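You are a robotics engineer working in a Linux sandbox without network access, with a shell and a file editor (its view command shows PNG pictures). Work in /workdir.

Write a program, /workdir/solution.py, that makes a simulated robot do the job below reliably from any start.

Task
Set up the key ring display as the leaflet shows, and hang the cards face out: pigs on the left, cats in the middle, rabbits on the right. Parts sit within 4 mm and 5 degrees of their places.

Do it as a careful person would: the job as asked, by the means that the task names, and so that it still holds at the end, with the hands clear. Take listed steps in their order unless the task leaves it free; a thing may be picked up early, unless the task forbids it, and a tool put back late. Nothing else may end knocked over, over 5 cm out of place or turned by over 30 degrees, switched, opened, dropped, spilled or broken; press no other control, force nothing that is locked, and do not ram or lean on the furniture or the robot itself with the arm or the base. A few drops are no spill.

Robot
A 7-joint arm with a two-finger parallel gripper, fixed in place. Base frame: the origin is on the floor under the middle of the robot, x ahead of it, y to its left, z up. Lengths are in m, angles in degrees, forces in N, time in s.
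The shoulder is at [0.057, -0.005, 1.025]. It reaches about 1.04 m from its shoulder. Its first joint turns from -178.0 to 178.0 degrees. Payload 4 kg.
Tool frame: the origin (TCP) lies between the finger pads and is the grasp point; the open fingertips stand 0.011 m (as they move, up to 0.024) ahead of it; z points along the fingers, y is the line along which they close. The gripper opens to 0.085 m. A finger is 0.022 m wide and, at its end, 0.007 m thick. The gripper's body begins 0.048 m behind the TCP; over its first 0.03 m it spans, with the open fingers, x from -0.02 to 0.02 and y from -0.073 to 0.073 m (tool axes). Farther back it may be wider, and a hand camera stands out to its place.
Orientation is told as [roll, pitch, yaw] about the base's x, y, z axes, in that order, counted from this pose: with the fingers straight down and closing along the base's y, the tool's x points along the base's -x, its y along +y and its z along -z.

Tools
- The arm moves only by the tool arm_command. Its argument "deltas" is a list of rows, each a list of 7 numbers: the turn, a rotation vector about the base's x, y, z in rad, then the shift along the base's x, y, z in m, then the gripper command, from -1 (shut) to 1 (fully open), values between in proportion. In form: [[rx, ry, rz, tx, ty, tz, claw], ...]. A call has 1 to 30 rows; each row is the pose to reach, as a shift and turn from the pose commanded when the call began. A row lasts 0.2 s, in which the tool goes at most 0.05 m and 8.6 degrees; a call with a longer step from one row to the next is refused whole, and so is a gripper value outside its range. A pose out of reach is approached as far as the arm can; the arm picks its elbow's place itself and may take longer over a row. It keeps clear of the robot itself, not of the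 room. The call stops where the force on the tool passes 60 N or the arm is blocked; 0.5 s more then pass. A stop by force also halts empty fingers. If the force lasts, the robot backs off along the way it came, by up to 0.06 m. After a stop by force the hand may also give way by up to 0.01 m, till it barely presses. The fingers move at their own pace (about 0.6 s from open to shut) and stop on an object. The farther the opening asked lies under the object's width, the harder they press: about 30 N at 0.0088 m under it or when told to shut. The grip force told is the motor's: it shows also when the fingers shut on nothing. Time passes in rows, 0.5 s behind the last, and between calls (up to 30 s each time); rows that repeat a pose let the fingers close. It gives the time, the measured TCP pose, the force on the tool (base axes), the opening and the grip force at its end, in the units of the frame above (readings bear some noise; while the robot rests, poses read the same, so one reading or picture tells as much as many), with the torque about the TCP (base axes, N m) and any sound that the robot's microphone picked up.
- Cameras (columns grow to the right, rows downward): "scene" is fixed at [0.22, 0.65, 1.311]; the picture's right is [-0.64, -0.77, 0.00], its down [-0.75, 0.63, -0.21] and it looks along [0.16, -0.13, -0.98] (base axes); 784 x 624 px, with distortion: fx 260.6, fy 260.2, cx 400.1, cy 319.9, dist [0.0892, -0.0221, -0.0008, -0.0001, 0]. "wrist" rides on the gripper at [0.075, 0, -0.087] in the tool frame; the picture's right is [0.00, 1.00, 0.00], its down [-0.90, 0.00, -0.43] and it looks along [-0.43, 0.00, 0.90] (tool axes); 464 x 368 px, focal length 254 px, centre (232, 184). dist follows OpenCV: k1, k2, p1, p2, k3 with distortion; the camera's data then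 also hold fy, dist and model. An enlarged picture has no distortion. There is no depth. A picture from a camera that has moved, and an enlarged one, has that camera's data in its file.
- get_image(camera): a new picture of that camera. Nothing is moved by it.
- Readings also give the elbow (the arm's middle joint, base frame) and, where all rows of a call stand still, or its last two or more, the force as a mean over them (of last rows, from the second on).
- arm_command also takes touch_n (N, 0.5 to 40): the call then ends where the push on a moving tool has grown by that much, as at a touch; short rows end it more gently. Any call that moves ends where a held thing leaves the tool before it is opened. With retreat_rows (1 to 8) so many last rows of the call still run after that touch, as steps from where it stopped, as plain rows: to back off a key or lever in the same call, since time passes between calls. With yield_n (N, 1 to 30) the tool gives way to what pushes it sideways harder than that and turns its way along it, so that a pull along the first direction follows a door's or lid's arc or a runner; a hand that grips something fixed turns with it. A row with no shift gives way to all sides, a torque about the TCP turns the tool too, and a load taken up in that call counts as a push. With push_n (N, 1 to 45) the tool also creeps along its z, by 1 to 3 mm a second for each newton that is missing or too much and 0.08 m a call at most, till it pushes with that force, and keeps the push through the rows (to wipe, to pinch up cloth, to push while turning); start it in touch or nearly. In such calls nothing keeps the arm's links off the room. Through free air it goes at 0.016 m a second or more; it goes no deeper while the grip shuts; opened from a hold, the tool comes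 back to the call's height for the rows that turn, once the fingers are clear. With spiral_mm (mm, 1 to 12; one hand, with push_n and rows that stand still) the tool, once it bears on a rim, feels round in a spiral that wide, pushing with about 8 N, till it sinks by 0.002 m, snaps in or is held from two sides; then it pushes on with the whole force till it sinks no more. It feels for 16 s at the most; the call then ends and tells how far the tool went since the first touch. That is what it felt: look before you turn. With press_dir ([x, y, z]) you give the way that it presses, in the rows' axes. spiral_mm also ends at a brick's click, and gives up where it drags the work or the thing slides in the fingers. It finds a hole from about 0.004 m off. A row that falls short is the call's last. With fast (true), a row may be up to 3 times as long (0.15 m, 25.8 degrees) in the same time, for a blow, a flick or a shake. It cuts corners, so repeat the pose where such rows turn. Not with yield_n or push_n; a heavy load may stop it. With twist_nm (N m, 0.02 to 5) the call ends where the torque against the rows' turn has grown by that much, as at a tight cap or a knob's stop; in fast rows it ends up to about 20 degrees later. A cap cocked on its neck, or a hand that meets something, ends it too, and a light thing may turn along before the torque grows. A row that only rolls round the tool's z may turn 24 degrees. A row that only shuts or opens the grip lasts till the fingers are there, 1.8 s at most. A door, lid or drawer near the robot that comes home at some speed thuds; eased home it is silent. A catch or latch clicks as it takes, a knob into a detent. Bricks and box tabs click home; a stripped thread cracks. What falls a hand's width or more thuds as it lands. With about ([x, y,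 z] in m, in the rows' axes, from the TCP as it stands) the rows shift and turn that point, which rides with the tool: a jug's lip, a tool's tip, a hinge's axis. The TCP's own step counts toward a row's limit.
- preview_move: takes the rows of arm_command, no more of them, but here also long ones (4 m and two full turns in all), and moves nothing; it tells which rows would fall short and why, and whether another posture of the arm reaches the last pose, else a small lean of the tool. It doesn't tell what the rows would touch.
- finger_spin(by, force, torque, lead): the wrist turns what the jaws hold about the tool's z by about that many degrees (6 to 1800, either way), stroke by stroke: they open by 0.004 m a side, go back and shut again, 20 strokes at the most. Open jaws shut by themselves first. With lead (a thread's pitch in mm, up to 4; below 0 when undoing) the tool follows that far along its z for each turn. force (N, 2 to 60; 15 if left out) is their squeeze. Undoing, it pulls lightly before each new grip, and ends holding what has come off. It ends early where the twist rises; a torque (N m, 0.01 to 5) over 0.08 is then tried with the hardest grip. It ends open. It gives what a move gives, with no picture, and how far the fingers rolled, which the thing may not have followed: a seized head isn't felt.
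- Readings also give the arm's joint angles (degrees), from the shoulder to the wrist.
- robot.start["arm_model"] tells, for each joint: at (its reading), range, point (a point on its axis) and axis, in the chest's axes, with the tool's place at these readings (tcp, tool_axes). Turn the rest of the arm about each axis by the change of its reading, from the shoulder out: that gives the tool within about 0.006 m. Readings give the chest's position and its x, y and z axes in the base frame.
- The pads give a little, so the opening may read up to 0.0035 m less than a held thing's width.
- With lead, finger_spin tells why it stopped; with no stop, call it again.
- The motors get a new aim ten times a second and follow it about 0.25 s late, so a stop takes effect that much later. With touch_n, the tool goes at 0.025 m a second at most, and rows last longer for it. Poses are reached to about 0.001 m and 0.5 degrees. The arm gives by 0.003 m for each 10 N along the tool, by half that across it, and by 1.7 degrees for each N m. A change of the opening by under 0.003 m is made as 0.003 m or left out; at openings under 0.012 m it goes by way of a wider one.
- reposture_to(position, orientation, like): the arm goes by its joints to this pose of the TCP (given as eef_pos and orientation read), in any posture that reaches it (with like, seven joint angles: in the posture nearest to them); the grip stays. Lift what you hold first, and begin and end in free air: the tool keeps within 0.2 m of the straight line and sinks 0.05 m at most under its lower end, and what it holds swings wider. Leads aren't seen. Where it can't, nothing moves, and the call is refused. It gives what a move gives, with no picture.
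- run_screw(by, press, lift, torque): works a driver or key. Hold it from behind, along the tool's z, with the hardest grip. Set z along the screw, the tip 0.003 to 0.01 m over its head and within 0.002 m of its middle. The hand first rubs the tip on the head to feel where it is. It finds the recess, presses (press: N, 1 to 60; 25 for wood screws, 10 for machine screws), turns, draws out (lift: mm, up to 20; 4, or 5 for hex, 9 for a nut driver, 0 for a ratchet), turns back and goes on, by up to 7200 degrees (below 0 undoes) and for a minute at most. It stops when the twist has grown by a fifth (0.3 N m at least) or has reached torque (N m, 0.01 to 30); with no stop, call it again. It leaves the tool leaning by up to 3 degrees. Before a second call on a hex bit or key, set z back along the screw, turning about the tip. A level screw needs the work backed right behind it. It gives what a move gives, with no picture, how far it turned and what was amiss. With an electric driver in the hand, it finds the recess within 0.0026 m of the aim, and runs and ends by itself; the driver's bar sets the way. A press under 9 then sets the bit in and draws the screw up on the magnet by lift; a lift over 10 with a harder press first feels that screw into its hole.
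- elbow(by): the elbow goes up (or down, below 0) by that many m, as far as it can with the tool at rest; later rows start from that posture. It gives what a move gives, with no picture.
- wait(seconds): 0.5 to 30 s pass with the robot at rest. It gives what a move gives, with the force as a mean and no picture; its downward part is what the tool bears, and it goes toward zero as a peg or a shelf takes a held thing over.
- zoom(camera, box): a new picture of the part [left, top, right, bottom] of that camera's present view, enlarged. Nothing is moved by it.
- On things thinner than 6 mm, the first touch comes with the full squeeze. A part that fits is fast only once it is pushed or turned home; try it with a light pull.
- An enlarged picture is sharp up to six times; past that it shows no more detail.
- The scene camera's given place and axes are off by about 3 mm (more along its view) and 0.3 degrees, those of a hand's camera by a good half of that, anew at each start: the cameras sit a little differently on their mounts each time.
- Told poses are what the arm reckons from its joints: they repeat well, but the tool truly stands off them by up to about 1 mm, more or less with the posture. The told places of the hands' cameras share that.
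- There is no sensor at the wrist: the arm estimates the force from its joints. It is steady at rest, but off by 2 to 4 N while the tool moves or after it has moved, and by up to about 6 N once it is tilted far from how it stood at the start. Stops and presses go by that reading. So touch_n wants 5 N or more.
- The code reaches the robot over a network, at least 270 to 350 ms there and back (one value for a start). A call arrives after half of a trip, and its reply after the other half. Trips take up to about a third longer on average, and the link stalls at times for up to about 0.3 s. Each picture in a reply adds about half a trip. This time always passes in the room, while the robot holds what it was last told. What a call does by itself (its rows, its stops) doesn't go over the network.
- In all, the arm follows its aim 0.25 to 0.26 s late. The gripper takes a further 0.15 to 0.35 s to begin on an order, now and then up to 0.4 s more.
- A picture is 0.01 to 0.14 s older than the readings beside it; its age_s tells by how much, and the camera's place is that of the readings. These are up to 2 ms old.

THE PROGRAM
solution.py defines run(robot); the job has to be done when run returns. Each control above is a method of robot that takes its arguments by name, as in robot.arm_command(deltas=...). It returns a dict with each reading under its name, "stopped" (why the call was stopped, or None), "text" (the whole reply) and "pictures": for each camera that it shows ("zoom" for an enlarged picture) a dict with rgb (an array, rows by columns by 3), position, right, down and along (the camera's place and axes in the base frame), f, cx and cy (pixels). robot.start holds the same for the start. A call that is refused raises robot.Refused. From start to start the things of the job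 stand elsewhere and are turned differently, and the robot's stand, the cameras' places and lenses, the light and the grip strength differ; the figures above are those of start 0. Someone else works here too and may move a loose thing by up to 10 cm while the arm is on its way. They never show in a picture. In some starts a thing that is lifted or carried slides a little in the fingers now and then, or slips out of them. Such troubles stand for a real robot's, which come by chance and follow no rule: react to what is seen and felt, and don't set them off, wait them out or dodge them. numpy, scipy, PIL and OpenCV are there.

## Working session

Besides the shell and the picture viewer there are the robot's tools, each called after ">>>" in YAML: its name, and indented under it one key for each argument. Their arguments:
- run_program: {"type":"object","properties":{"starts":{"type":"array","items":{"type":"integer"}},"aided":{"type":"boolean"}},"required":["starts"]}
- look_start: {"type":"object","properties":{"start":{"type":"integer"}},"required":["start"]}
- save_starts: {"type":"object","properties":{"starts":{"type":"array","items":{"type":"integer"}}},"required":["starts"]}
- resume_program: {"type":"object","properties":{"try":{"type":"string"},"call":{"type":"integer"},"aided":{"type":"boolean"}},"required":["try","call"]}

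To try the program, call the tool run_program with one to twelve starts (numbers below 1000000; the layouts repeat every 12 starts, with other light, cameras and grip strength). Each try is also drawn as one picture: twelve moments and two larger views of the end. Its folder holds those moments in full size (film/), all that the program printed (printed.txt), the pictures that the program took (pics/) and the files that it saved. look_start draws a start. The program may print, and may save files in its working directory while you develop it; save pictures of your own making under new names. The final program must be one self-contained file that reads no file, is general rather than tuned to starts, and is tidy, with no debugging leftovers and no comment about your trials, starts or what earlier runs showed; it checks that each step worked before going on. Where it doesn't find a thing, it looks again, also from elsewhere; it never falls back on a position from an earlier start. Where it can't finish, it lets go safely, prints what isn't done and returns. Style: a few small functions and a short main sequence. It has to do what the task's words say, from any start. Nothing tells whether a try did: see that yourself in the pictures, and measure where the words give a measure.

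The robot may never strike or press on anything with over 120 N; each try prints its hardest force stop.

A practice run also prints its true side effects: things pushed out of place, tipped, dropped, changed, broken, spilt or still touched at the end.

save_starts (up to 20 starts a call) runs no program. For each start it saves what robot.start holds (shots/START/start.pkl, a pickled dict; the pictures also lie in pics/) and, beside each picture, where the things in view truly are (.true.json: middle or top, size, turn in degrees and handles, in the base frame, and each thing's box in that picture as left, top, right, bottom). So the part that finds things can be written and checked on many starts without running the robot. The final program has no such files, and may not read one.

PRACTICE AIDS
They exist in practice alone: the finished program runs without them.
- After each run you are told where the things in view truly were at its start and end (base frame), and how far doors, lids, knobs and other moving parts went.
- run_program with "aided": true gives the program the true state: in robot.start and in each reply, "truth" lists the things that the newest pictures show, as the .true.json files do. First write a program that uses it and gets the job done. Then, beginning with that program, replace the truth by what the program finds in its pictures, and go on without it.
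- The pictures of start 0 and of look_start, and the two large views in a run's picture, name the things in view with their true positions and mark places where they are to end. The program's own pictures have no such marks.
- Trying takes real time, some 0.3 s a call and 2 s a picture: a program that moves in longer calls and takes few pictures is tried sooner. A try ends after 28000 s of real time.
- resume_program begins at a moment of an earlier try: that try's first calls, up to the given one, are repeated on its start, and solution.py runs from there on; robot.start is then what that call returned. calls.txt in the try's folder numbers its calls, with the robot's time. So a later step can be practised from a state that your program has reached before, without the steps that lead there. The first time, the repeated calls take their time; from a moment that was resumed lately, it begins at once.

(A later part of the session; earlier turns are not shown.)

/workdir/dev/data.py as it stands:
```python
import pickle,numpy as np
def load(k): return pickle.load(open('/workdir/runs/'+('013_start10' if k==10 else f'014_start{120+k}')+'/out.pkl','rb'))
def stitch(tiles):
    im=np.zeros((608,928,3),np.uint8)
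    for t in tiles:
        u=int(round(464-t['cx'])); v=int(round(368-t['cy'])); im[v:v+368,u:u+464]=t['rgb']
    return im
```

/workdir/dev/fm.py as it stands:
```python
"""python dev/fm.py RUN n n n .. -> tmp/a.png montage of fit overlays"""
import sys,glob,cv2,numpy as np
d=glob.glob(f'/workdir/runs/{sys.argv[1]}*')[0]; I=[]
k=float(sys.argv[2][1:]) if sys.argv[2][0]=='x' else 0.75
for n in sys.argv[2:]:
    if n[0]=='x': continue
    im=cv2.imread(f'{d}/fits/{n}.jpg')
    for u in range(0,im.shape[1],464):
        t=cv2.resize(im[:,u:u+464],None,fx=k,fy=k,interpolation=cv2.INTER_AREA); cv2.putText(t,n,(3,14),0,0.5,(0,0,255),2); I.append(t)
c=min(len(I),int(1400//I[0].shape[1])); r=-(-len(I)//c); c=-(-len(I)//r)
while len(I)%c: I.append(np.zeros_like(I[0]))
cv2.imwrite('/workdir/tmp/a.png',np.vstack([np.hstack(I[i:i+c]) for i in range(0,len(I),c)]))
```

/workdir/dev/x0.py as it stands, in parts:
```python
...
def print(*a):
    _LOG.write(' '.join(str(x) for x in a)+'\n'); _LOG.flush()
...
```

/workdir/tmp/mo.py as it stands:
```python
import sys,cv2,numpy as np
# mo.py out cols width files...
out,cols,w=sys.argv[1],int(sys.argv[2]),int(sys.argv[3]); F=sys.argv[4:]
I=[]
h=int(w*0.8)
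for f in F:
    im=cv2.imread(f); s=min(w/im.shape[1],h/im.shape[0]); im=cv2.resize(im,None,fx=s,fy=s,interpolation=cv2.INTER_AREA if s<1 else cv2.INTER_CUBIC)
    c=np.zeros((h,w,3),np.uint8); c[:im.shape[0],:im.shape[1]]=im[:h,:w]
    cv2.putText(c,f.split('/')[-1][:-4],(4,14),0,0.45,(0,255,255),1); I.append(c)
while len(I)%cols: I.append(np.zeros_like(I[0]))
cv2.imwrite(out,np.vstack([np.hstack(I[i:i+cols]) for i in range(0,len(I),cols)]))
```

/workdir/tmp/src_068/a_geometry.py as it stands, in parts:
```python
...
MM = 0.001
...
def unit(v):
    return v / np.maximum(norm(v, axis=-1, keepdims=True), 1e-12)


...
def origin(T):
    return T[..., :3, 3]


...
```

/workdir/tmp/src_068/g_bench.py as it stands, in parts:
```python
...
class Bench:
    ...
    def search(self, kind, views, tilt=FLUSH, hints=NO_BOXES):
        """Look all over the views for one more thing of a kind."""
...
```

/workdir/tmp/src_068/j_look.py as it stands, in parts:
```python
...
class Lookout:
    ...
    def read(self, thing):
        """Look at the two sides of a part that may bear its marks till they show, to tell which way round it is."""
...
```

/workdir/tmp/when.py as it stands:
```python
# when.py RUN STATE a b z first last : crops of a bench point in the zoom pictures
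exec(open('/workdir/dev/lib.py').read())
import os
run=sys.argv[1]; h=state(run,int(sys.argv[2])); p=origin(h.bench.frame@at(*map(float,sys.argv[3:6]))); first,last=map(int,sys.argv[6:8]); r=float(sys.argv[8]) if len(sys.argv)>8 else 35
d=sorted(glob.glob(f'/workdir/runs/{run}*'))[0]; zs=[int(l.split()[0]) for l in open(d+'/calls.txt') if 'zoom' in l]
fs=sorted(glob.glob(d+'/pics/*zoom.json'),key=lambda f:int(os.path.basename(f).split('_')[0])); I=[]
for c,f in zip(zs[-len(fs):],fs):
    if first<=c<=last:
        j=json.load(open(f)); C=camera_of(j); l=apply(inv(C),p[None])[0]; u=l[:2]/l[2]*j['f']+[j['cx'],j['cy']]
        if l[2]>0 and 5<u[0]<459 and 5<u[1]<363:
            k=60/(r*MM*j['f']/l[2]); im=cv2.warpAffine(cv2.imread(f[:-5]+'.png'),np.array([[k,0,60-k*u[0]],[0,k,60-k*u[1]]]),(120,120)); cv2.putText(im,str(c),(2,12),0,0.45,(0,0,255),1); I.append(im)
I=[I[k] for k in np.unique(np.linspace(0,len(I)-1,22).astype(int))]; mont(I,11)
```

View /workdir/tmp/a.png

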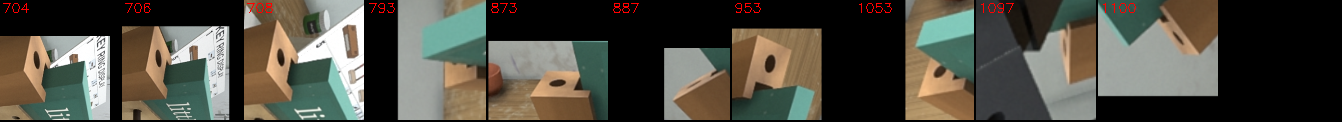

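```bash
cd /workdir && export OMP_NUM_THREADS=1 OPENBLAS_NUM_THREADS=1; python tmp/when.py 068_start40 889 -115 60 241 290 704 30; awk '$1>=300 && $1<=400' runs/068_start40/log.txt | grep -v "plinth" | cut -c1-130 | head -70
```

```text
300 741s fit#132 header [0.91 1] [0 0 0] [0.2 0 0.5] 
304 752s release left -1.8
305 755s insert 0.0 -> True 
307 757s fit#134 header [0.94 1] [0 0.1 0] [0.1 0.4 0] 
307 757s carry_out step6 finial
307 757s pick finial[458 12 13] x[-0.8 0.6 0] z[0 0 1] grip21@[-2 0 -6] z[-0.3 0 -1] x[-1 0 0.3] 
311 769s fit#135 finial [0.97 0.99] [0 0 0.1] [-0.6 -0.4 0.5] 
313 771s fit#136 finial [0.95 1] [0 0 -0.1] [0.1 0.1 0.5] 
316 775s grasp -> True w20.4 g12
318 777s fit#137 finial [0.75 0.84] [0 0 0] [-0.2 0 0] 
318 777s fit#138 finial [0.75 0.84] [0 0 0] [-0.2 0 0] 
318 778s fit#139 finial [0.76 0.84] [0 0 0] [-0.7 0 1.3] 
318 778s fit#140 finial [0.62 0.98] [7.2 9.9 -1.3] [-0.4 -0.6 19.1] 
318 778s put step6 finial[-115 63 240] x[1 0 0] z[0 0 1] 
323 786s fit#141 finial [0.76 0.84] [0 0 0] [0 0 0] 
323 786s fit#142 finial [0.76 0.84] [0 0 0] [0 0 0] 
323 786s fit#143 finial [0.57 0.84] [0 -0.1 0] [1 0.1 8.7] 
323 786s fit#144 finial [0.62 0.92] [0.5 11.5 -0.4] [-12.2 -0.1 1.8] 
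328 791s fit#147 post [0.73 1] [0.1 0.1 0.2] [-0.3 0.2 0] ERR [-0.4 -0.2 -0.4]
328 791s fit#148 post [0.72 1] [0.1 0.1 0.2] [-0.3 0.1 0] ERR [-0.4 -0.3 -0.5]
328 792s fit#149 post [0.73 1] [0.4 0 -0.7] [-1.2 0.6 0.6] ERR [-0.5 -0.3 -0.6]
328 792s fit#150 post [0.72 1] [-3.2 -2.1 1.4] [-2.6 -4 -1.5] ERR [-0.5 -0.3 -0.5]
330 794s fit#151 finial [0.76 0.78] [0 0 0] [0 0 0] 
330 794s fit#152 finial [0.76 0.78] [0 0 0] [0 0 0] 
330 794s fit#153 finial [0.6 0.84] [0 0 0] [-5.7 0 5.5] 
330 794s fit#154 finial [0.87 0.79] [-2.8 4.8 -1.1] [3.3 -0.1 -2.9] 
332 799s arm_command 13 F [1.2 1.1 1.5] w20.4 STOP in row 9: the force on the tool chan 
333 803s arm_command 9 F [-0.3 1.8 -0.8] w20.4 STOP in row 7: the force on the tool chan 
333 803s insert 0.0 -> False 
339 812s fit#156 post [0.81 0.58] [0.2 0 0.6] [0 0.3 -0.4] ERR [-0.4 -0.2 -0.8]
341 814s fit#157 finial [0.71 0.68] [0 0 0] [-0.3 0 0] 
341 814s fit#158 finial [0.71 0.68] [0 0 0] [-0.3 0 0] 
341 814s fit#159 finial [0.59 0.73] [0 0 0] [-0.2 0 4.5] 
341 814s fit#160 finial [0.73 0.67] [-1.2 19.1 1.1] [-2.6 0.7 4.5] 
343 818s arm_command 13 F [0.8 1.7 0.9] w20.4 STOP in row 9: the force on the tool chan 
344 822s arm_command 9 F [1 2.4 1.1] w20.4 STOP in row 6: the force on the tool chan 
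344 822s insert 1.3 -> False 
350 830s fit#162 post [0.8 0.51] [0.1 0.1 0.6] [-0.2 0.3 0.1] ERR [-0.6 -0.2 -0.6]
350 830s fit#163 post [0.8 0.51] [0.1 0.1 0.6] [-0.2 0.3 0.1] ERR [-0.6 -0.2 -0.6]
352 832s fit#164 finial [0.71 0.63] [0 0 0] [-0.1 0 0] 
352 832s fit#165 finial [0.7 0.63] [0 0 0] [-0.1 0 0] 
352 832s fit#166 finial [0.66 0.73] [0 0.3 0] [-0.6 0.1 5.1] 
352 832s fit#167 finial [0.74 0.71] [0 15.9 6] [-6.4 -0.4 17.9] 
354 837s arm_command 13 F [0 0.8 0.9] w20.4 STOP in row 10: the force on the tool cha 
355 840s arm_command 8 F [-1.1 1.6 1.3] w20.4 STOP in row 7: the force on the tool chan 
355 840s insert -1.3 -> False 
361 849s fit#169 post [0.8 0.58] [0.2 0.1 0.6] [0 0.3 -0.7] ERR [-0.6 -0.2 -1.5]
361 849s fit#170 post [0.8 0.58] [0.2 0.2 0.4] [-0.1 0.3 -0.7] ERR [-0.7 -0.2 -1.5]
363 851s fit#171 finial [0.67 0.74] [0 0 0] [-0.2 0.1 0] 
363 851s fit#172 finial [0.65 0.74] [0 0 0] [-0.3 0 0] 
363 851s fit#173 finial [0.67 0.73] [0 0.2 0] [-0.7 0.1 8.5] 
363 852s fit#174 finial [0.76 0.7] [0.8 18.6 0.8] [-1.4 -0.2 10.9] 
365 857s arm_command 13 F [0.5 0.8 0.7] w19.9 STOP in row 10: the force on the tool cha 
366 861s arm_command 8 F [-0.3 2.2 4.1] w19.6 
366 861s release left 1.3
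367 867s arm_command 12 F [-0.7 1.4 -0.4] w28.8 THUD
367 867s insert 0.3 -> True 
369 868s fit#176 finial [0.2 0] [0 0 1.5] [-0.1 0.8 -0.1] 
369 868s fit#177 finial [0.31 0] [0 0 3.9] [2.3 6.4 -0.2] 
369 868s fit#178 finial [0.36 0] [-9.2 2.9 2.7] [3.1 7.2 1.1] 
369 869s fit#179 finial [0.32 0] [2.6 2.5 1.5] [-26.4 8.4 -1.5] 
369 869s TROUBLE Trouble('the finial is not where it was thought to be') ['carry_out', 'bring', 'put', 'check_seat', 'refit', 'tra
369 869s look_over
393 1010s fit#182 header [0.78 0.93] [0.6 -0.2 0.3] [0.9 0.3 -0.9] 
393 1010s fit#183 header [0.86 0.93] [0.2 -0.3 -0.3] [1.8 0.8 -1.5] 
397 1014s fit#186 panel [0.83 0] [0 0 -0.2] [0.5 -0.2 0.2] ERR [-0.3 0.1 0.8]
400 1018s fit#189 panel [0.7 0] [-0.3 0.7 0.4] [-0.4 -0.7 0.1] ERR [-0.7 -1.6 1]
400 1018s fit#190 panel [0.8 0] [0.5 -0.6 -0.1] [2.2 1.6 -1] ERR [-0.5 1.8 0]
400 1018s recall 
400 1037s missing [] undone [7, 8, 9, 10, 11, 12, 13, 14, 15, 16, 17, 18, 19]
```

View /workdir/tmp/a.png

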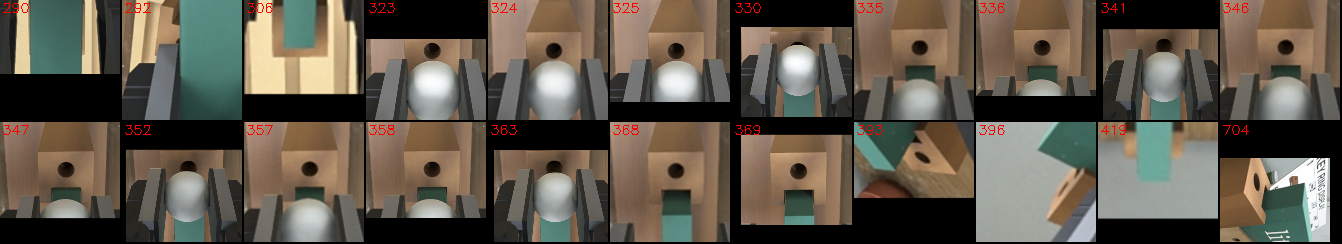

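```bash
cd /workdir && python dev/fm.py 068_start40 x0.7 135 136 137 141 151 154 157 171; for s in 35 36 37 38 39 40 41 42 43 44; do echo "$s: $(awk '/carry_out step6/{f=1} /carry_out step8/{f=0} f' runs/068_start$s/log.txt | grep -E "pick|insert|fit#.* finial" | sed -E 's/^[0-9]+ [0-9]+s //; s/fit#[0-9]+ finial \[([0-9.]+) .*/\1/; s/pick finial(\[[^]]*\]).* z(\[[^]]*\]) grip21@(\[[^]]*\]) z(\[[^]]*\]).*/\nP\1\2\4/; s/insert //' | tr '\n' ' ')"; done
```

```text
35:  P[308 -175 13][0 0 1][-0.3 0 -1] 0.98 0.92 0.76 0.76 0.6 0.59 0.78 0.78 0.77 0.76 0.61 0.88 0.0 -> True  0.98  P[270 226 2][-0.1 -1 -0.1][-1 0 0] 0.81 0.82 0.72 0.73 0.77 0.85 0.85 0.82 0.0 -> True  0.86 
36:  P[435 -111 22][0 0 1][-0.3 0 -1] 0.95 0.9 0.73 0.73 0.64 0.71 0.74 0.74 0.61 0.79 0.74 0.74 0.61 0.66 0.0 -> True  0.98  P[195 -8 22][0 0 1][0.3 0 -1] 0.92 0.91 0.71 0.71 0.76 0.53 0.82 0.81 0.0 -> True  0.97 
37:  P[372 193 14][0 0 1][-0.3 0 -1] 0.98 0.92 0.74 0.74 0.76 0.65 0.75 0.74 0.66 0.66 0.75 0.75 0.63 0.91 0.0 -> False  0.81 1.3 -> False  0.79 0.79 -1.3 -> True  0.99  P[138 -130 23][0 0 1][0.3 0 -1] 0.9 0.87 0.84 0.84 0.85 0.0 -> True  0.97 0.78 0.74 
38:  P[478 -18 14][0 0 1][-0.3 0 -1] 0.97 0.86 0.69 0.69 0.58 0.57 0.65 0.65 0.53 0.61 0.67 0.67 0.53 0.91 0.0 -> False  0.76 0.76 0.56 0.7 1.3 -> False  0.78 0.78 -1.3 -> False  0.71 0.7 0.54 0.7 0.3 -> False  0.67 0.68 0.61 0.84 2.6 -> False  0.82 -2.6 -> True  0.96  P[100 -24 23][0 0 1][0 0 -1] 0.83 0.82 0.78 0.78 0.78 0.65 0.8 0.8 0.79 0.79 0.0 -> True  0.93 
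39:  P[373 -61 33][0 0 1][0.5 0 -0.9] 0.76 0.76 0.81 0.79 0.76 0.76 0.78 0.8 0.77 0.76 0.81 0.81 0.72 0.71 0.43 0.44 0.7 0.7 0.49 0.45 0.0 -> False  0.7 0.7 0.47 0.44 1.3 -> False  0.69 0.69 0.45 0.43 -1.3 -> True  0.87  P[434 191 14][0 0 1][0.3 0 -1] 0.89 0.84 0.69 0.69 0.3 0.32 0.75 0.75 0.77 0.85 0.87 0.0 -> True  0.98 
40:  P[458 12 13][0 0 1][-0.3 0 -1] 0.97 0.95 0.75 0.75 0.76 0.62 0.76 0.76 0.57 0.62 0.76 0.76 0.6 0.87 0.0 -> False  0.71 0.71 0.59 0.73 1.3 -> False  0.71 0.7 0.66 0.74 -1.3 -> False  0.67 0.65 0.67 0.76 0.3 -> True  0.2 0.31 0.36 0.32  P[144 -79 21][0 0 1][0.3 0 -1] 0.86 0.86 0.85 0.81 0.85 0.0 -> True  0.95 0.9 0.64 0.64 0.64 0.75 0.71 0.63  P[-165 54 12][-1 -0.1 0.1][-1 0 -0.3] 0.91 0.71 0.7 0.72 0.73 0.72 0.71  P[-166 55 10][-1 0 0.1][-1 0 -0.3] 0.88 0.71 0.68 0.75 0.73 0.72 0.68 0.73 0.71 0.73 0.77 0.73 0.8 0.67 0.74 0.75 0.6 0.78 0.76 0.7 0.72 0.74 0.7 0.75 0.71 0.93  P[-163 53 12][-1 0.3 0.1][-1 0 -0.3] 0.82  P[-165 53 12][-1 0.3 0.1][-1 0 -0.3] 0.84 0.81 TROUBLE Trouble('the finial could not be taken') ['carry_out', 'bring', 'pick'] 0.86  P[-165 54 13][-1 0.3 0.1][-1 0 -0.3] 0.84 0.8 0.8 TROUBLE Trouble('the finial could not be taken') ['carry_out', 'bring', 'pick'] 0.91  P[-165 54 13][-1 0.3 0.1][-1 0 -0.3] 0.84 0.79 0.79 TROUBLE Trouble('the finial could not be taken') ['carry_out', 'bring', 'pick'] 0.92  P[-165 54 13][-1 0.3 0.1][-1 0 -0.3] 0.85 0.8 TROUBLE Trouble('the finial could not be taken') ['carry_out', 'bring', 'pick'] 0.84  P[-165 54 13][-1 0.3 0.1][-1 0 -0.3] 0.84 0.78 0.77 0.77 0.77 TROUBLE Trouble('the finial could not be taken') ['carry_out', 'bring', 'pick'] 0.9  P[-165 54 13][-1 0.3 0.1][-1 0 -0.3] 0.84 0.79 0.79 TROUBLE Trouble('the finial could not be taken') ['carry_out', 'bring', 'pick'] 
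41:  P[92 -143 23][0 0 1][0.5 0 -0.9] 0.83 0.79 0.79 0.75 0.75 0.75 0.76 0.74 0.74 0.33 0.32 0.72 0.72 0.41 0.35 0.0 -> True  0.85  P[188 165 14][-0.1 -0.4 0.9][0.5 0 -0.9] 0.89 0.87 0.73 0.73 0.73 0.46 0.77 0.77 0.46 0.48 0.77 0.77 0.42 0.55 0.0 -> True  0.9 
42:  P[434 -6 23][0 0 1][-0.3 0 -1] 0.97 0.91 0.76 0.76 0.69 0.66 0.73 0.74 0.65 0.61 0.75 0.75 0.66 0.65 0.0 -> True  0.98  P[373 -61 33][0 0 1][0.3 0 -1] 0.85 0.79 0.79 0.61 0.6 0.68 0.9 0.89 0.87 0.0 -> True  0.98 
43:  P[428 -34 23][0 0 1][-0.3 0 -1] 0.97 0.93 0.7 0.7 0.66 0.6 0.71 0.71 0.55 0.62 0.74 0.74 0.63 0.65 0.0 -> True  0.98  P[373 -117 32][0 0 1][0.3 0 -1] 0.86 0.79 0.79 0.76 0.76 0.81 0.83 0.79 0.79 0.77 0.77 0.82 0.5 0.0 -> False  0.63 0.63 0.71 0.57 1.3 -> False  0.62 0.62 0.45 0.51 -1.3 -> True  0.98 
44:  P[157 -121 23][0 0 1][-0.3 0 -1] 0.97 0.93 0.75 0.75 0.61 0.6 0.75 0.75 0.61 0.63 0.75 0.75 0.64 0.88 0.0 -> False  0.8 0.8 1.3 -> False  0.79 0.79 -1.3 -> True  0.97  P[105 -144 23][0 0 1][0.3 0 -1] 0.91 0.86 0.78 0.78 0.76 0.76 0.8 0.86 0.84 0.0 -> True  0.9 
```

View /workdir/tmp/a.png

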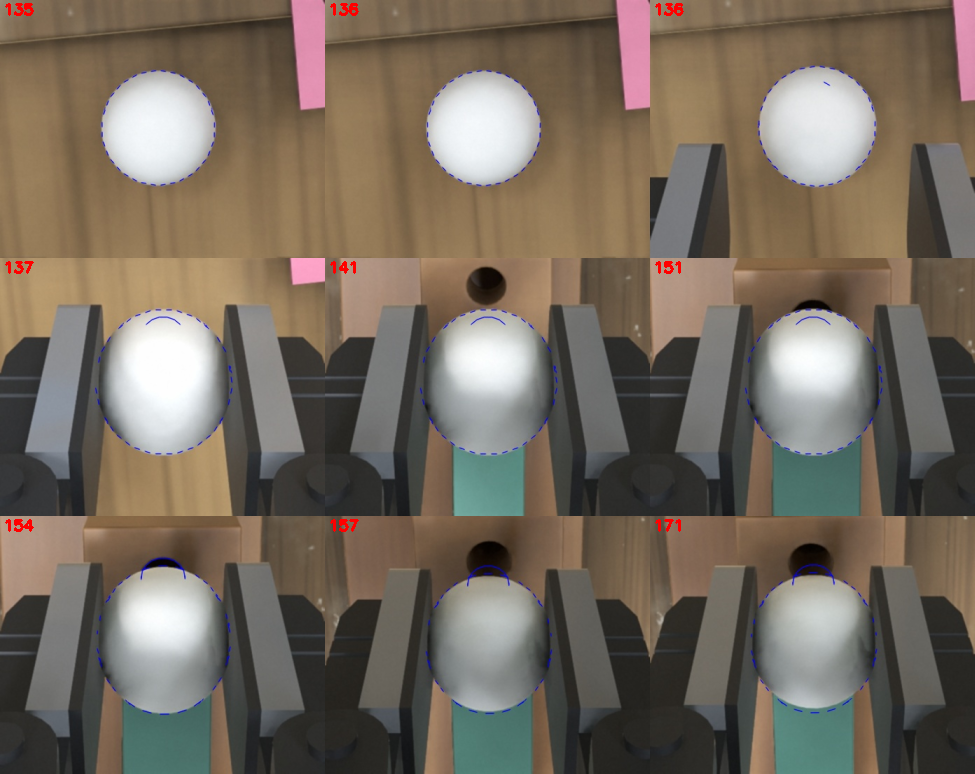

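```bash
cd /workdir && for s in 39 43; do awk '/carry_out step6/{f=1} /carry_out step8/{f=0} f' runs/068_start$s/log.txt | grep -E "pick|insert|fit#.* (finial|post)|STOP" | cut -c1-110 | awk -v s=$s 's==39 && NR<=34 || s==43 && NR>=22'; echo; done
```

```text
351 817s pick finial[373 -61 33] x[1 0 0] z[0 0 1] grip21@[3 0 -3] z[0.5 0 -0.9] x[-0.9 0 -0.5] 
356 824s fit#132 finial [0.76 0.79] [0 0 0.1] [1.4 -1.5 -0.6] 
356 824s fit#133 finial [0.76 0.79] [0 0 0.1] [1.4 -1.5 -0.6] 
356 824s fit#134 finial [0.81 0.82] [1.5 7.4 -2.5] [1.2 -1.8 -0.8] 
356 824s fit#135 finial [0.79 0.82] [-5.4 2.5 16.1] [-0.2 0 -2.1] 
358 827s fit#136 finial [0.76 0.73] [0 0 0] [0.1 0 -0.1] 
358 827s fit#137 finial [0.76 0.73] [0 0 0] [0.1 0 -0.1] 
358 827s fit#138 finial [0.78 0.74] [0 3 1.3] [-0.3 -0.2 -0.2] 
358 827s fit#139 finial [0.8 0.77] [2.7 -3.8 3.1] [0.4 -0.4 -0.2] 
363 834s fit#140 finial [0.77 0.37] [0 0 0] [0.1 0.1 0] 
363 834s fit#141 finial [0.76 0.37] [0 0 0] [0.1 0.1 0] 
363 834s fit#142 finial [0.81 0.38] [0 0 0] [1 0.1 5.7] 
363 834s fit#143 finial [0.81 0.37] [0.6 -2.8 1.6] [1.7 -0.7 4.7] 
369 844s fit#144 finial [0.72 0.62] [0 0 0] [0 0 0] 
369 844s fit#145 finial [0.71 0.62] [0 0 0] [0.1 0 0] 
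369 844s fit#146 finial [0.43 1] [0 0.1 0] [-15.3 0 4.9] 
369 844s fit#147 finial [0.44 1] [7.6 8.9 -3.7] [-14.6 0.3 21.4] 
374 850s fit#149 post [0.81 1] [-0.1 0.2 -0.1] [-0.8 0 -0.5] ERR [-0.8 0 -1.1]
376 852s fit#150 finial [0.7 0.57] [0 0 0] [-0.1 0 0] 
376 852s fit#151 finial [0.7 0.57] [0 0 0] [-0.1 0 0] 
376 852s fit#152 finial [0.49 1] [0 0.2 0] [-16.6 -0.1 -0.1] 
376 852s fit#153 finial [0.45 0.99] [2.9 10.1 1.4] [-17.8 -0.4 21.6] 
378 857s arm_command 13 F [-0.1 -1.4 1.1] w20.3 STOP in row 7: the force on the tool chan 
378 857s insert 0.0 -> False 
384 865s fit#155 post [0.87 1] [-0.1 0.1 -0.4] [-0.2 -0.1 -0.1] ERR [-0.2 0.1 -0.4]
386 867s fit#156 finial [0.7 0.62] [0 0 0] [0 0 0] 
386 867s fit#157 finial [0.7 0.62] [0 0 0] [0 0 0] 
386 868s fit#158 finial [0.47 0.99] [0 0 0] [-18.4 0.1 2.3] 
386 868s fit#159 finial [0.44 0.99] [-2 18.3 0.1] [-22.4 0.4 5.9] 
388 871s arm_command 13 F [-1.4 -1.6 0.8] w20.3 STOP in row 7: the force on the tool chan 
389 874s arm_command 12 F [-0.9 -1.6 0.5] w20.3 STOP in row 7: the force on the tool chan 
389 874s insert 1.3 -> False 
395 882s fit#161 post [0.84 0.66] [0 0.1 0.2] [-0.6 -0.1 -0.2] ERR [-0.7 0.1 -0.9]
398 885s fit#162 finial [0.69 0.57] [0 0 0] [0 0 0] 

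366 974s pick finial[373 -117 32] x[1 0 0] z[0 0 1] grip21@[2 0 -3] z[0.3 0 -1] x[-1 0 -0.3] 
371 982s fit#168 finial [0.86 0.81] [0 0 -0.1] [1.5 1.1 -0.3] 
373 984s fit#169 finial [0.79 0.76] [0 0 0.3] [0.1 -0.1 -0.1] 
373 985s fit#170 finial [0.79 0.76] [0 0 0.3] [0.1 -0.1 -0.1] 
379 992s fit#171 finial [0.76 0.55] [0 0 0] [0.1 -0.1 0] 
379 993s fit#172 finial [0.76 0.55] [0 0 0] [0.1 -0.1 0] 
379 993s fit#173 finial [0.81 0.57] [0 0 0] [-3.7 -0.1 1.8] 
379 993s fit#174 finial [0.83 0.57] [3.1 -8.3 0.7] [1.8 0.2 5.3] 
382 1000s fit#175 finial [0.79 0.28] [0 0 0] [0 0 0] 
382 1000s fit#176 finial [0.79 0.28] [0 0 0] [0 0 0] 
388 1007s fit#178 post [0.85 0.51] [0 -0.2 -0.2] [0.6 0.3 -0.2] ERR [-0.2 0.8 -0.6]
390 1009s fit#179 finial [0.77 0.29] [0 0 0] [0 0 0] 
390 1009s fit#180 finial [0.77 0.29] [0 0 0] [0 0 0] 
390 1009s fit#181 finial [0.82 0.3] [0 -0.1 0] [0.7 0 1.1] 
390 1009s fit#182 finial [0.5 0.38] [0.8 5.7 -1] [-13.5 -0.2 -0.4] 
392 1015s arm_command 12 F [-1.1 0.9 -0.5] w20.0 STOP in row 7: the force on the tool chan 
393 1018s arm_command 11 F [-1.8 1.6 0.5] w20.0 STOP in row 5: the force on the tool chan 
393 1018s insert 0.0 -> False 
399 1027s fit#184 post [0.86 0.45] [0 -0.3 0.1] [0.5 0.2 -0.4] ERR [0 0.9 -0.5]
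401 1030s fit#185 finial [0.63 0.29] [0 0 0] [-0.6 0.1 0] 
401 1030s fit#186 finial [0.63 0.27] [0 0 0] [-0.9 0.1 0] 
401 1030s fit#187 finial [0.71 0.3] [0 -0.3 0] [-3.3 0.1 6.6] 
401 1031s fit#188 finial [0.57 0.43] [-2.6 13.2 0.9] [-29.8 0.9 10] 
403 1036s arm_command 12 F [-2.4 0.8 -0.1] w20.0 STOP in row 6: the force on the tool chan 
403 1036s insert 1.3 -> False 
409 1045s fit#190 post [0.74 0.51] [0.1 -0.1 -0.2] [0.4 0.1 0.7] ERR [0 0.9 0.3]
409 1045s fit#191 post [0.73 0.51] [0.1 -0.1 -0.4] [0.4 0.1 0.7] ERR [0 0.9 0.3]
409 1045s fit#192 post [0.74 0.51] [-0.2 0.1 -0.6] [0.1 -0.6 1.4] ERR [0.1 1 0.4]
409 1046s fit#193 post [0.74 0.51] [0.6 -1.9 1.5] [0.2 3.1 -0.7] ERR [0.1 1 0.4]
411 1048s fit#194 finial [0.62 0.27] [0 0 0] [-0.4 -0.1 0] 
411 1048s fit#195 finial [0.62 0.27] [0 0 0] [-0.5 -0.1 0] 
411 1049s fit#196 finial [0.45 0.38] [0 0 0] [-2.6 -0.1 9.9] 
411 1049s fit#197 finial [0.51 0.53] [0.8 -11.7 -2.5] [-4.9 -0.2 22.8] 
414 1058s insert -1.3 -> True 
416 1059s fit#199 finial [0.98 0.92] [0 0 0.1] [0.7 -1 0.1] 
```

```bash
cd /workdir && python dev/fm.py 068_start39 x0.55 132 136 140 150 162 && cp tmp/a.png tmp/b.png && python dev/fm.py 068_start43 x0.55 168 169 171 179 185 && python tmp/mo.py tmp/c.png 1 1100 tmp/b.png tmp/a.png
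```

```text
(no output)
```

View /workdir/tmp/c.png

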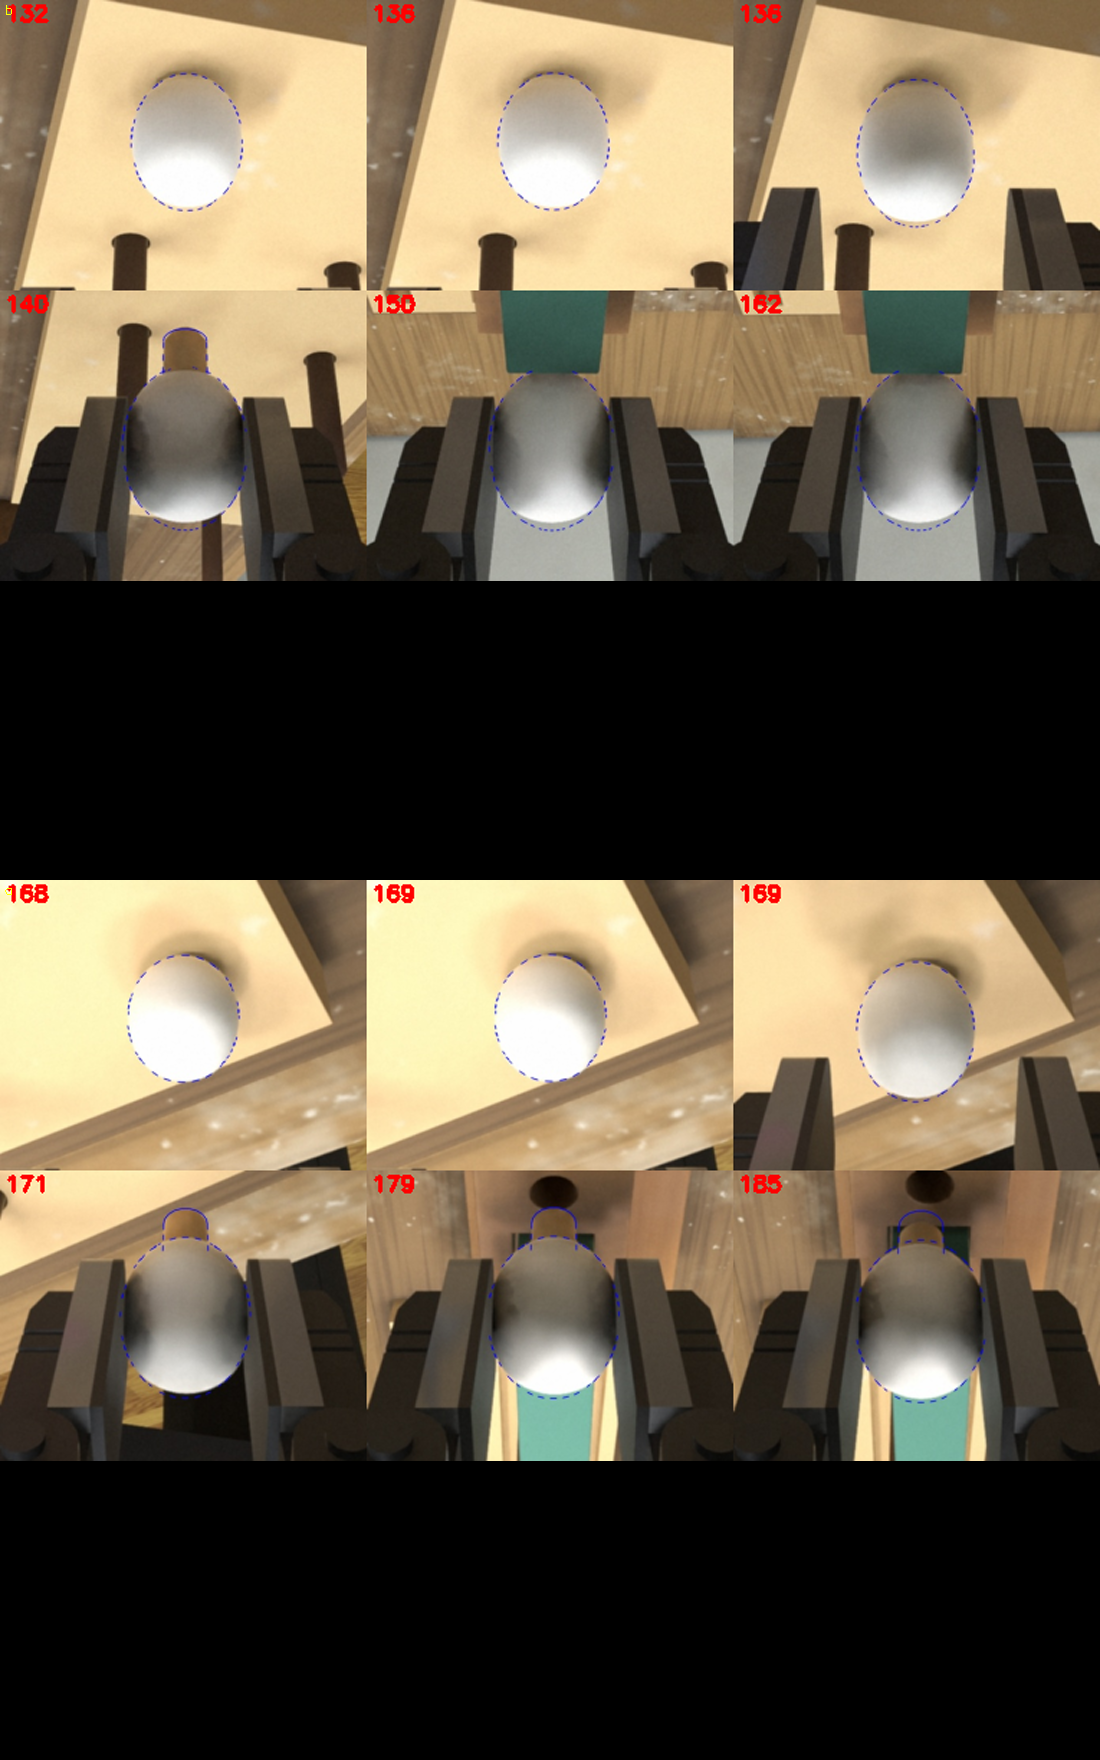

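```bash
cd /workdir && export OMP_NUM_THREADS=1 OPENBLAS_NUM_THREADS=1; cat dev/lib.py | head -60; cat > tmp/fz.py <<'E'
exec(open('/workdir/dev/lib.py').read())
import re
for f in sorted(glob.glob('/workdir/runs/0[56]*/log.txt')):
    L=open(f).read().split('\n'); run=f.split('/')[-2]
    for i,l in enumerate(L):
        if re.search(r'pick finial\[\S+ \S+ 3[1-4]\]',l):
            ns=[int(re.search(r'fit#(\d+)',m)[1]) for m in L[i+1:i+8] if 'fit#' in m and 'finial' in m][:1]
            blk=[m for m in L[i+1:i+5] if 'peg block' in m][:1]
            ins=[m.split('insert ')[1] for m in L[i+1:i+120] if ' insert ' in m][:3]
            for n in ns:
                try: name,start,best,axes,views=pickle.load(open(f'/workdir/runs/{run}/fits/{n}.pkl','rb'))
                except Exception: continue
                eye=origin(views[0][1]); ray=unit(origin(best)-eye); d=origin(best)-origin(start)
                hz=unit(ray*[1,1,0]); along=d@hz; dz=d[2]-along*ray[2]/norm(ray[:2])
                print(run,'slant %.0f'%np.degrees(np.arccos(-ray[2])),'z %.1f'%(origin(start)[2]/MM),'implied dz %.1f side %.1f'%(dz/MM,d@np.cross(Z,hz)/MM),ins)
E
python tmp/fz.py
```

```text
import sys,glob,json,pickle,time
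sys.path.insert(0,'/workdir/dev')
for f in sorted(glob.glob('/workdir/src/*.py')): exec(compile(open(f).read(),f,'exec'))
np.set_printoptions(linewidth=200,suppress=True,precision=2)
def fileview(f,white=np.float32([-0.02,-0.01,4.9]),corr=EYE):
    j=json.load(open(f[:-4]+'.json')); return picview(dict(j,rgb=cv2.imread(f)[...,::-1]),white,corr)
def picview(j,white=np.float32([-0.02,-0.01,4.9]),corr=EYE):
    C=facing(j['along'],j['right'],j['position'])@corr
    v=View(j['rgb'],C,j['f'],np.array([j['cx'],j['cy']])-0.5,white); v.raw=j['rgb']; return v
def draw(v,items,k=1,screens=NO_BOXES):
    im=cv2.resize(np.ascontiguousarray(np.uint8(getattr(v,'raw',v.rgb))[...,::-1]),None,fx=k,fy=k,interpolation=cv2.INTER_CUBIC)
    for s,T in items:
        m=apply(T,s.edges[:,0]); e=s.edges[:,1]@T[:3,:3].T; e=unit(e)*np.minimum(norm(e,axis=1),0.008)[:,None]
        ok=showing(s,apply(inv(T),v.eye[None]))[0]&~hidden(v.eye,m,np.concatenate([screens,T@s.screens]))
        for a,b in zip((v.pixels(m-e/4)[ok]+0.5)*k-0.5,(v.pixels(m+e/4)[ok]+0.5)*k-0.5):
            if abs(a).max()<5000: cv2.line(im,tuple(np.int32(a*16)),tuple(np.int32(b*16)),(255,0,0) if 'blue' not in s.name else (0,0,255),1,cv2.LINE_AA,4)
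    return im
def rect(v,T,xr,yr,n=460):
    """plane z=0 of T, mm ranges, with ticks"""
    s=max(xr[1]-xr[0],yr[1]-yr[0])/n
    x,y=np.meshgrid(xr[0]+s*np.arange(n),yr[1]-s*np.arange(n))
    p=v.pixels(apply(T,np.stack([x,y,0*x],-1).reshape(-1,3)*MM)).reshape(n,n,2)
    im=cv2.remap(np.ascontiguousarray(v.raw[...,::-1]),np.float32(p),None,cv2.INTER_CUBIC)
    g=[t for t in (2,5,10,20,50) if t/s>=36][0]
    for t in np.arange(-400,400,g):
        u=int(round((t-xr[0])/s)); w=int(round((yr[1]-t)/s))
        if 0<=u<n: im[::3,u]=(255,0,0); cv2.putText(im,str(t),(u+1,10),0,0.35,(255,255,0),1)
        if 0<=w<n: im[w,::3]=(255,0,0); cv2.putText(im,str(t),(1,w-1),0,0.35,(255,255,0),1)
    return im
def mont(I,cols,out='/workdir/tmp/a.png'):
    h=max(i.shape[0] for i in I); w=max(i.shape[1] for i in I)
    I=[cv2.copyMakeBorder(i,0,h-i.shape[0]+2,0,w-i.shape[1]+2,0) for i in I]
    while len(I)%cols: I.append(np.zeros_like(I[0]))
    cv2.imwrite(out,np.vstack([np.hstack(I[i:i+cols]) for i in range(0,len(I),cols)]))
from data import load,stitch
def toolof(r): return pose(Rotation.from_euler("xyz", r["orientation"], degrees=True).as_matrix()@FLIP,r['eef_pos'])
def pads_(width,a=1.5,b=6.6,c=3.3):
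    s=Shape('pads',1.5); w=width/2/MM; tip=fingertip(width)/MM-c
    for g in (-1,1):
        s.line([(11,g*(w+a),tip-32),(11,g*(w+a),tip-2)],X).line([(11,g*w,tip),(11,g*(w+b-0.5),tip)],X,weight=3).line([(11,g*(w+b),tip-2),(11,g*(w+b),tip-32)],X)
        s.face(np.array([11,g*(w+4),tip-16])*MM,Y*2*MM,Z*15*MM,'grey')
    return s
def calib(o,**k):
    tl=[t for ts,r in o['survey'] for t in ts[::2]]; white=np.float32(np.median(np.concatenate([tones(t['rgb'])[::4,::4].reshape(-1,3) for t in tl]),0)+WHITE_FROM_BENCH)
    ts,r=o['fing'][0]; T=toolof(r); V=[picview(t,white) for t in ts]; s=pads_(r['width'],**k); sp=leeway(0.01,0.01,3,3)
    P=climb(s,np.array([T]*3),V,sp); P=P[0][P[1].argmax()]; P=refine(s,P,T,V,sp)
    return white,shift(-origin(inv(T)@P)@LENS[:3,:3])
LOGS=[]
LENS = facing([-0.43, 0, 0.903], Y, [0.075, 0, -0.087])
def FITLOG(kind,start,best,views,shares,ok,axes): LOGS.append((kind and kind.shape.name,shares,ok))
NAMED={q.shape.name:q for q in [LEAFLET,PLINTH,HEADER,*CARDS,FINIAL,PANEL,POST,PEG,*PACKING]}
def benchof(k):
    th,F=pickle.load(open(f'/workdir/tmp/bench{k}.pkl','rb')); B=Bench(F); B.things=[Thing(NAMED[n],P) for n,P in th]; return B
def LOG(*a): LOGS.append(a)
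def stitched(tiles,white,corr):
    im=np.float32(tiles[0]['rgb']); W=np.zeros((608,928,3),np.float32); N=np.zeros((608,928,1),np.float32)
    ramp=np.minimum(np.minimum(np.arange(368)+1,368-np.arange(368)),120)[:,None,None]
    for t in tiles:
        u=int(round(464-t['cx'])); v=int(round(368-t['cy'])); W[v:v+368,u:u+464]+=t['rgb']*ramp; N[v:v+368,u:u+464]+=ramp
    return picview(dict(tiles[0],rgb=W/N),white,corr)
054_start18 slant 37 z 781.9 implied dz -1.1 side 0.0 ['0.0 -> False left 12.0 ', '1.3 -> False left 10.8 ', '-1.3 -> True left 0.5 ']
058_start15 slant 37 z 781.9 implied dz -2.1 side -0.5 ['0.0 -> True ', '0.0 -> True ', '0.0 -> True ']
066_start30 slant 8 z 782.0 implied dz -3.8 side 0.3 ['0.0 -> True ']
068_start39 slant 52 z 781.3 implied dz -2.1 side 0.5 ['0.0 -> False ', '1.3 -> False ', '-1.3 -> True ']
068_start42 slant 38 z 781.2 implied dz -1.8 side 0.0 ['0.0 -> True ', '0.0 -> True ', '0.0 -> True ']
068_start43 slant 38 z 781.9 implied dz -2.6 side -0.5 ['0.0 -> False ', '1.3 -> False ', '-1.3 -> True ']
```

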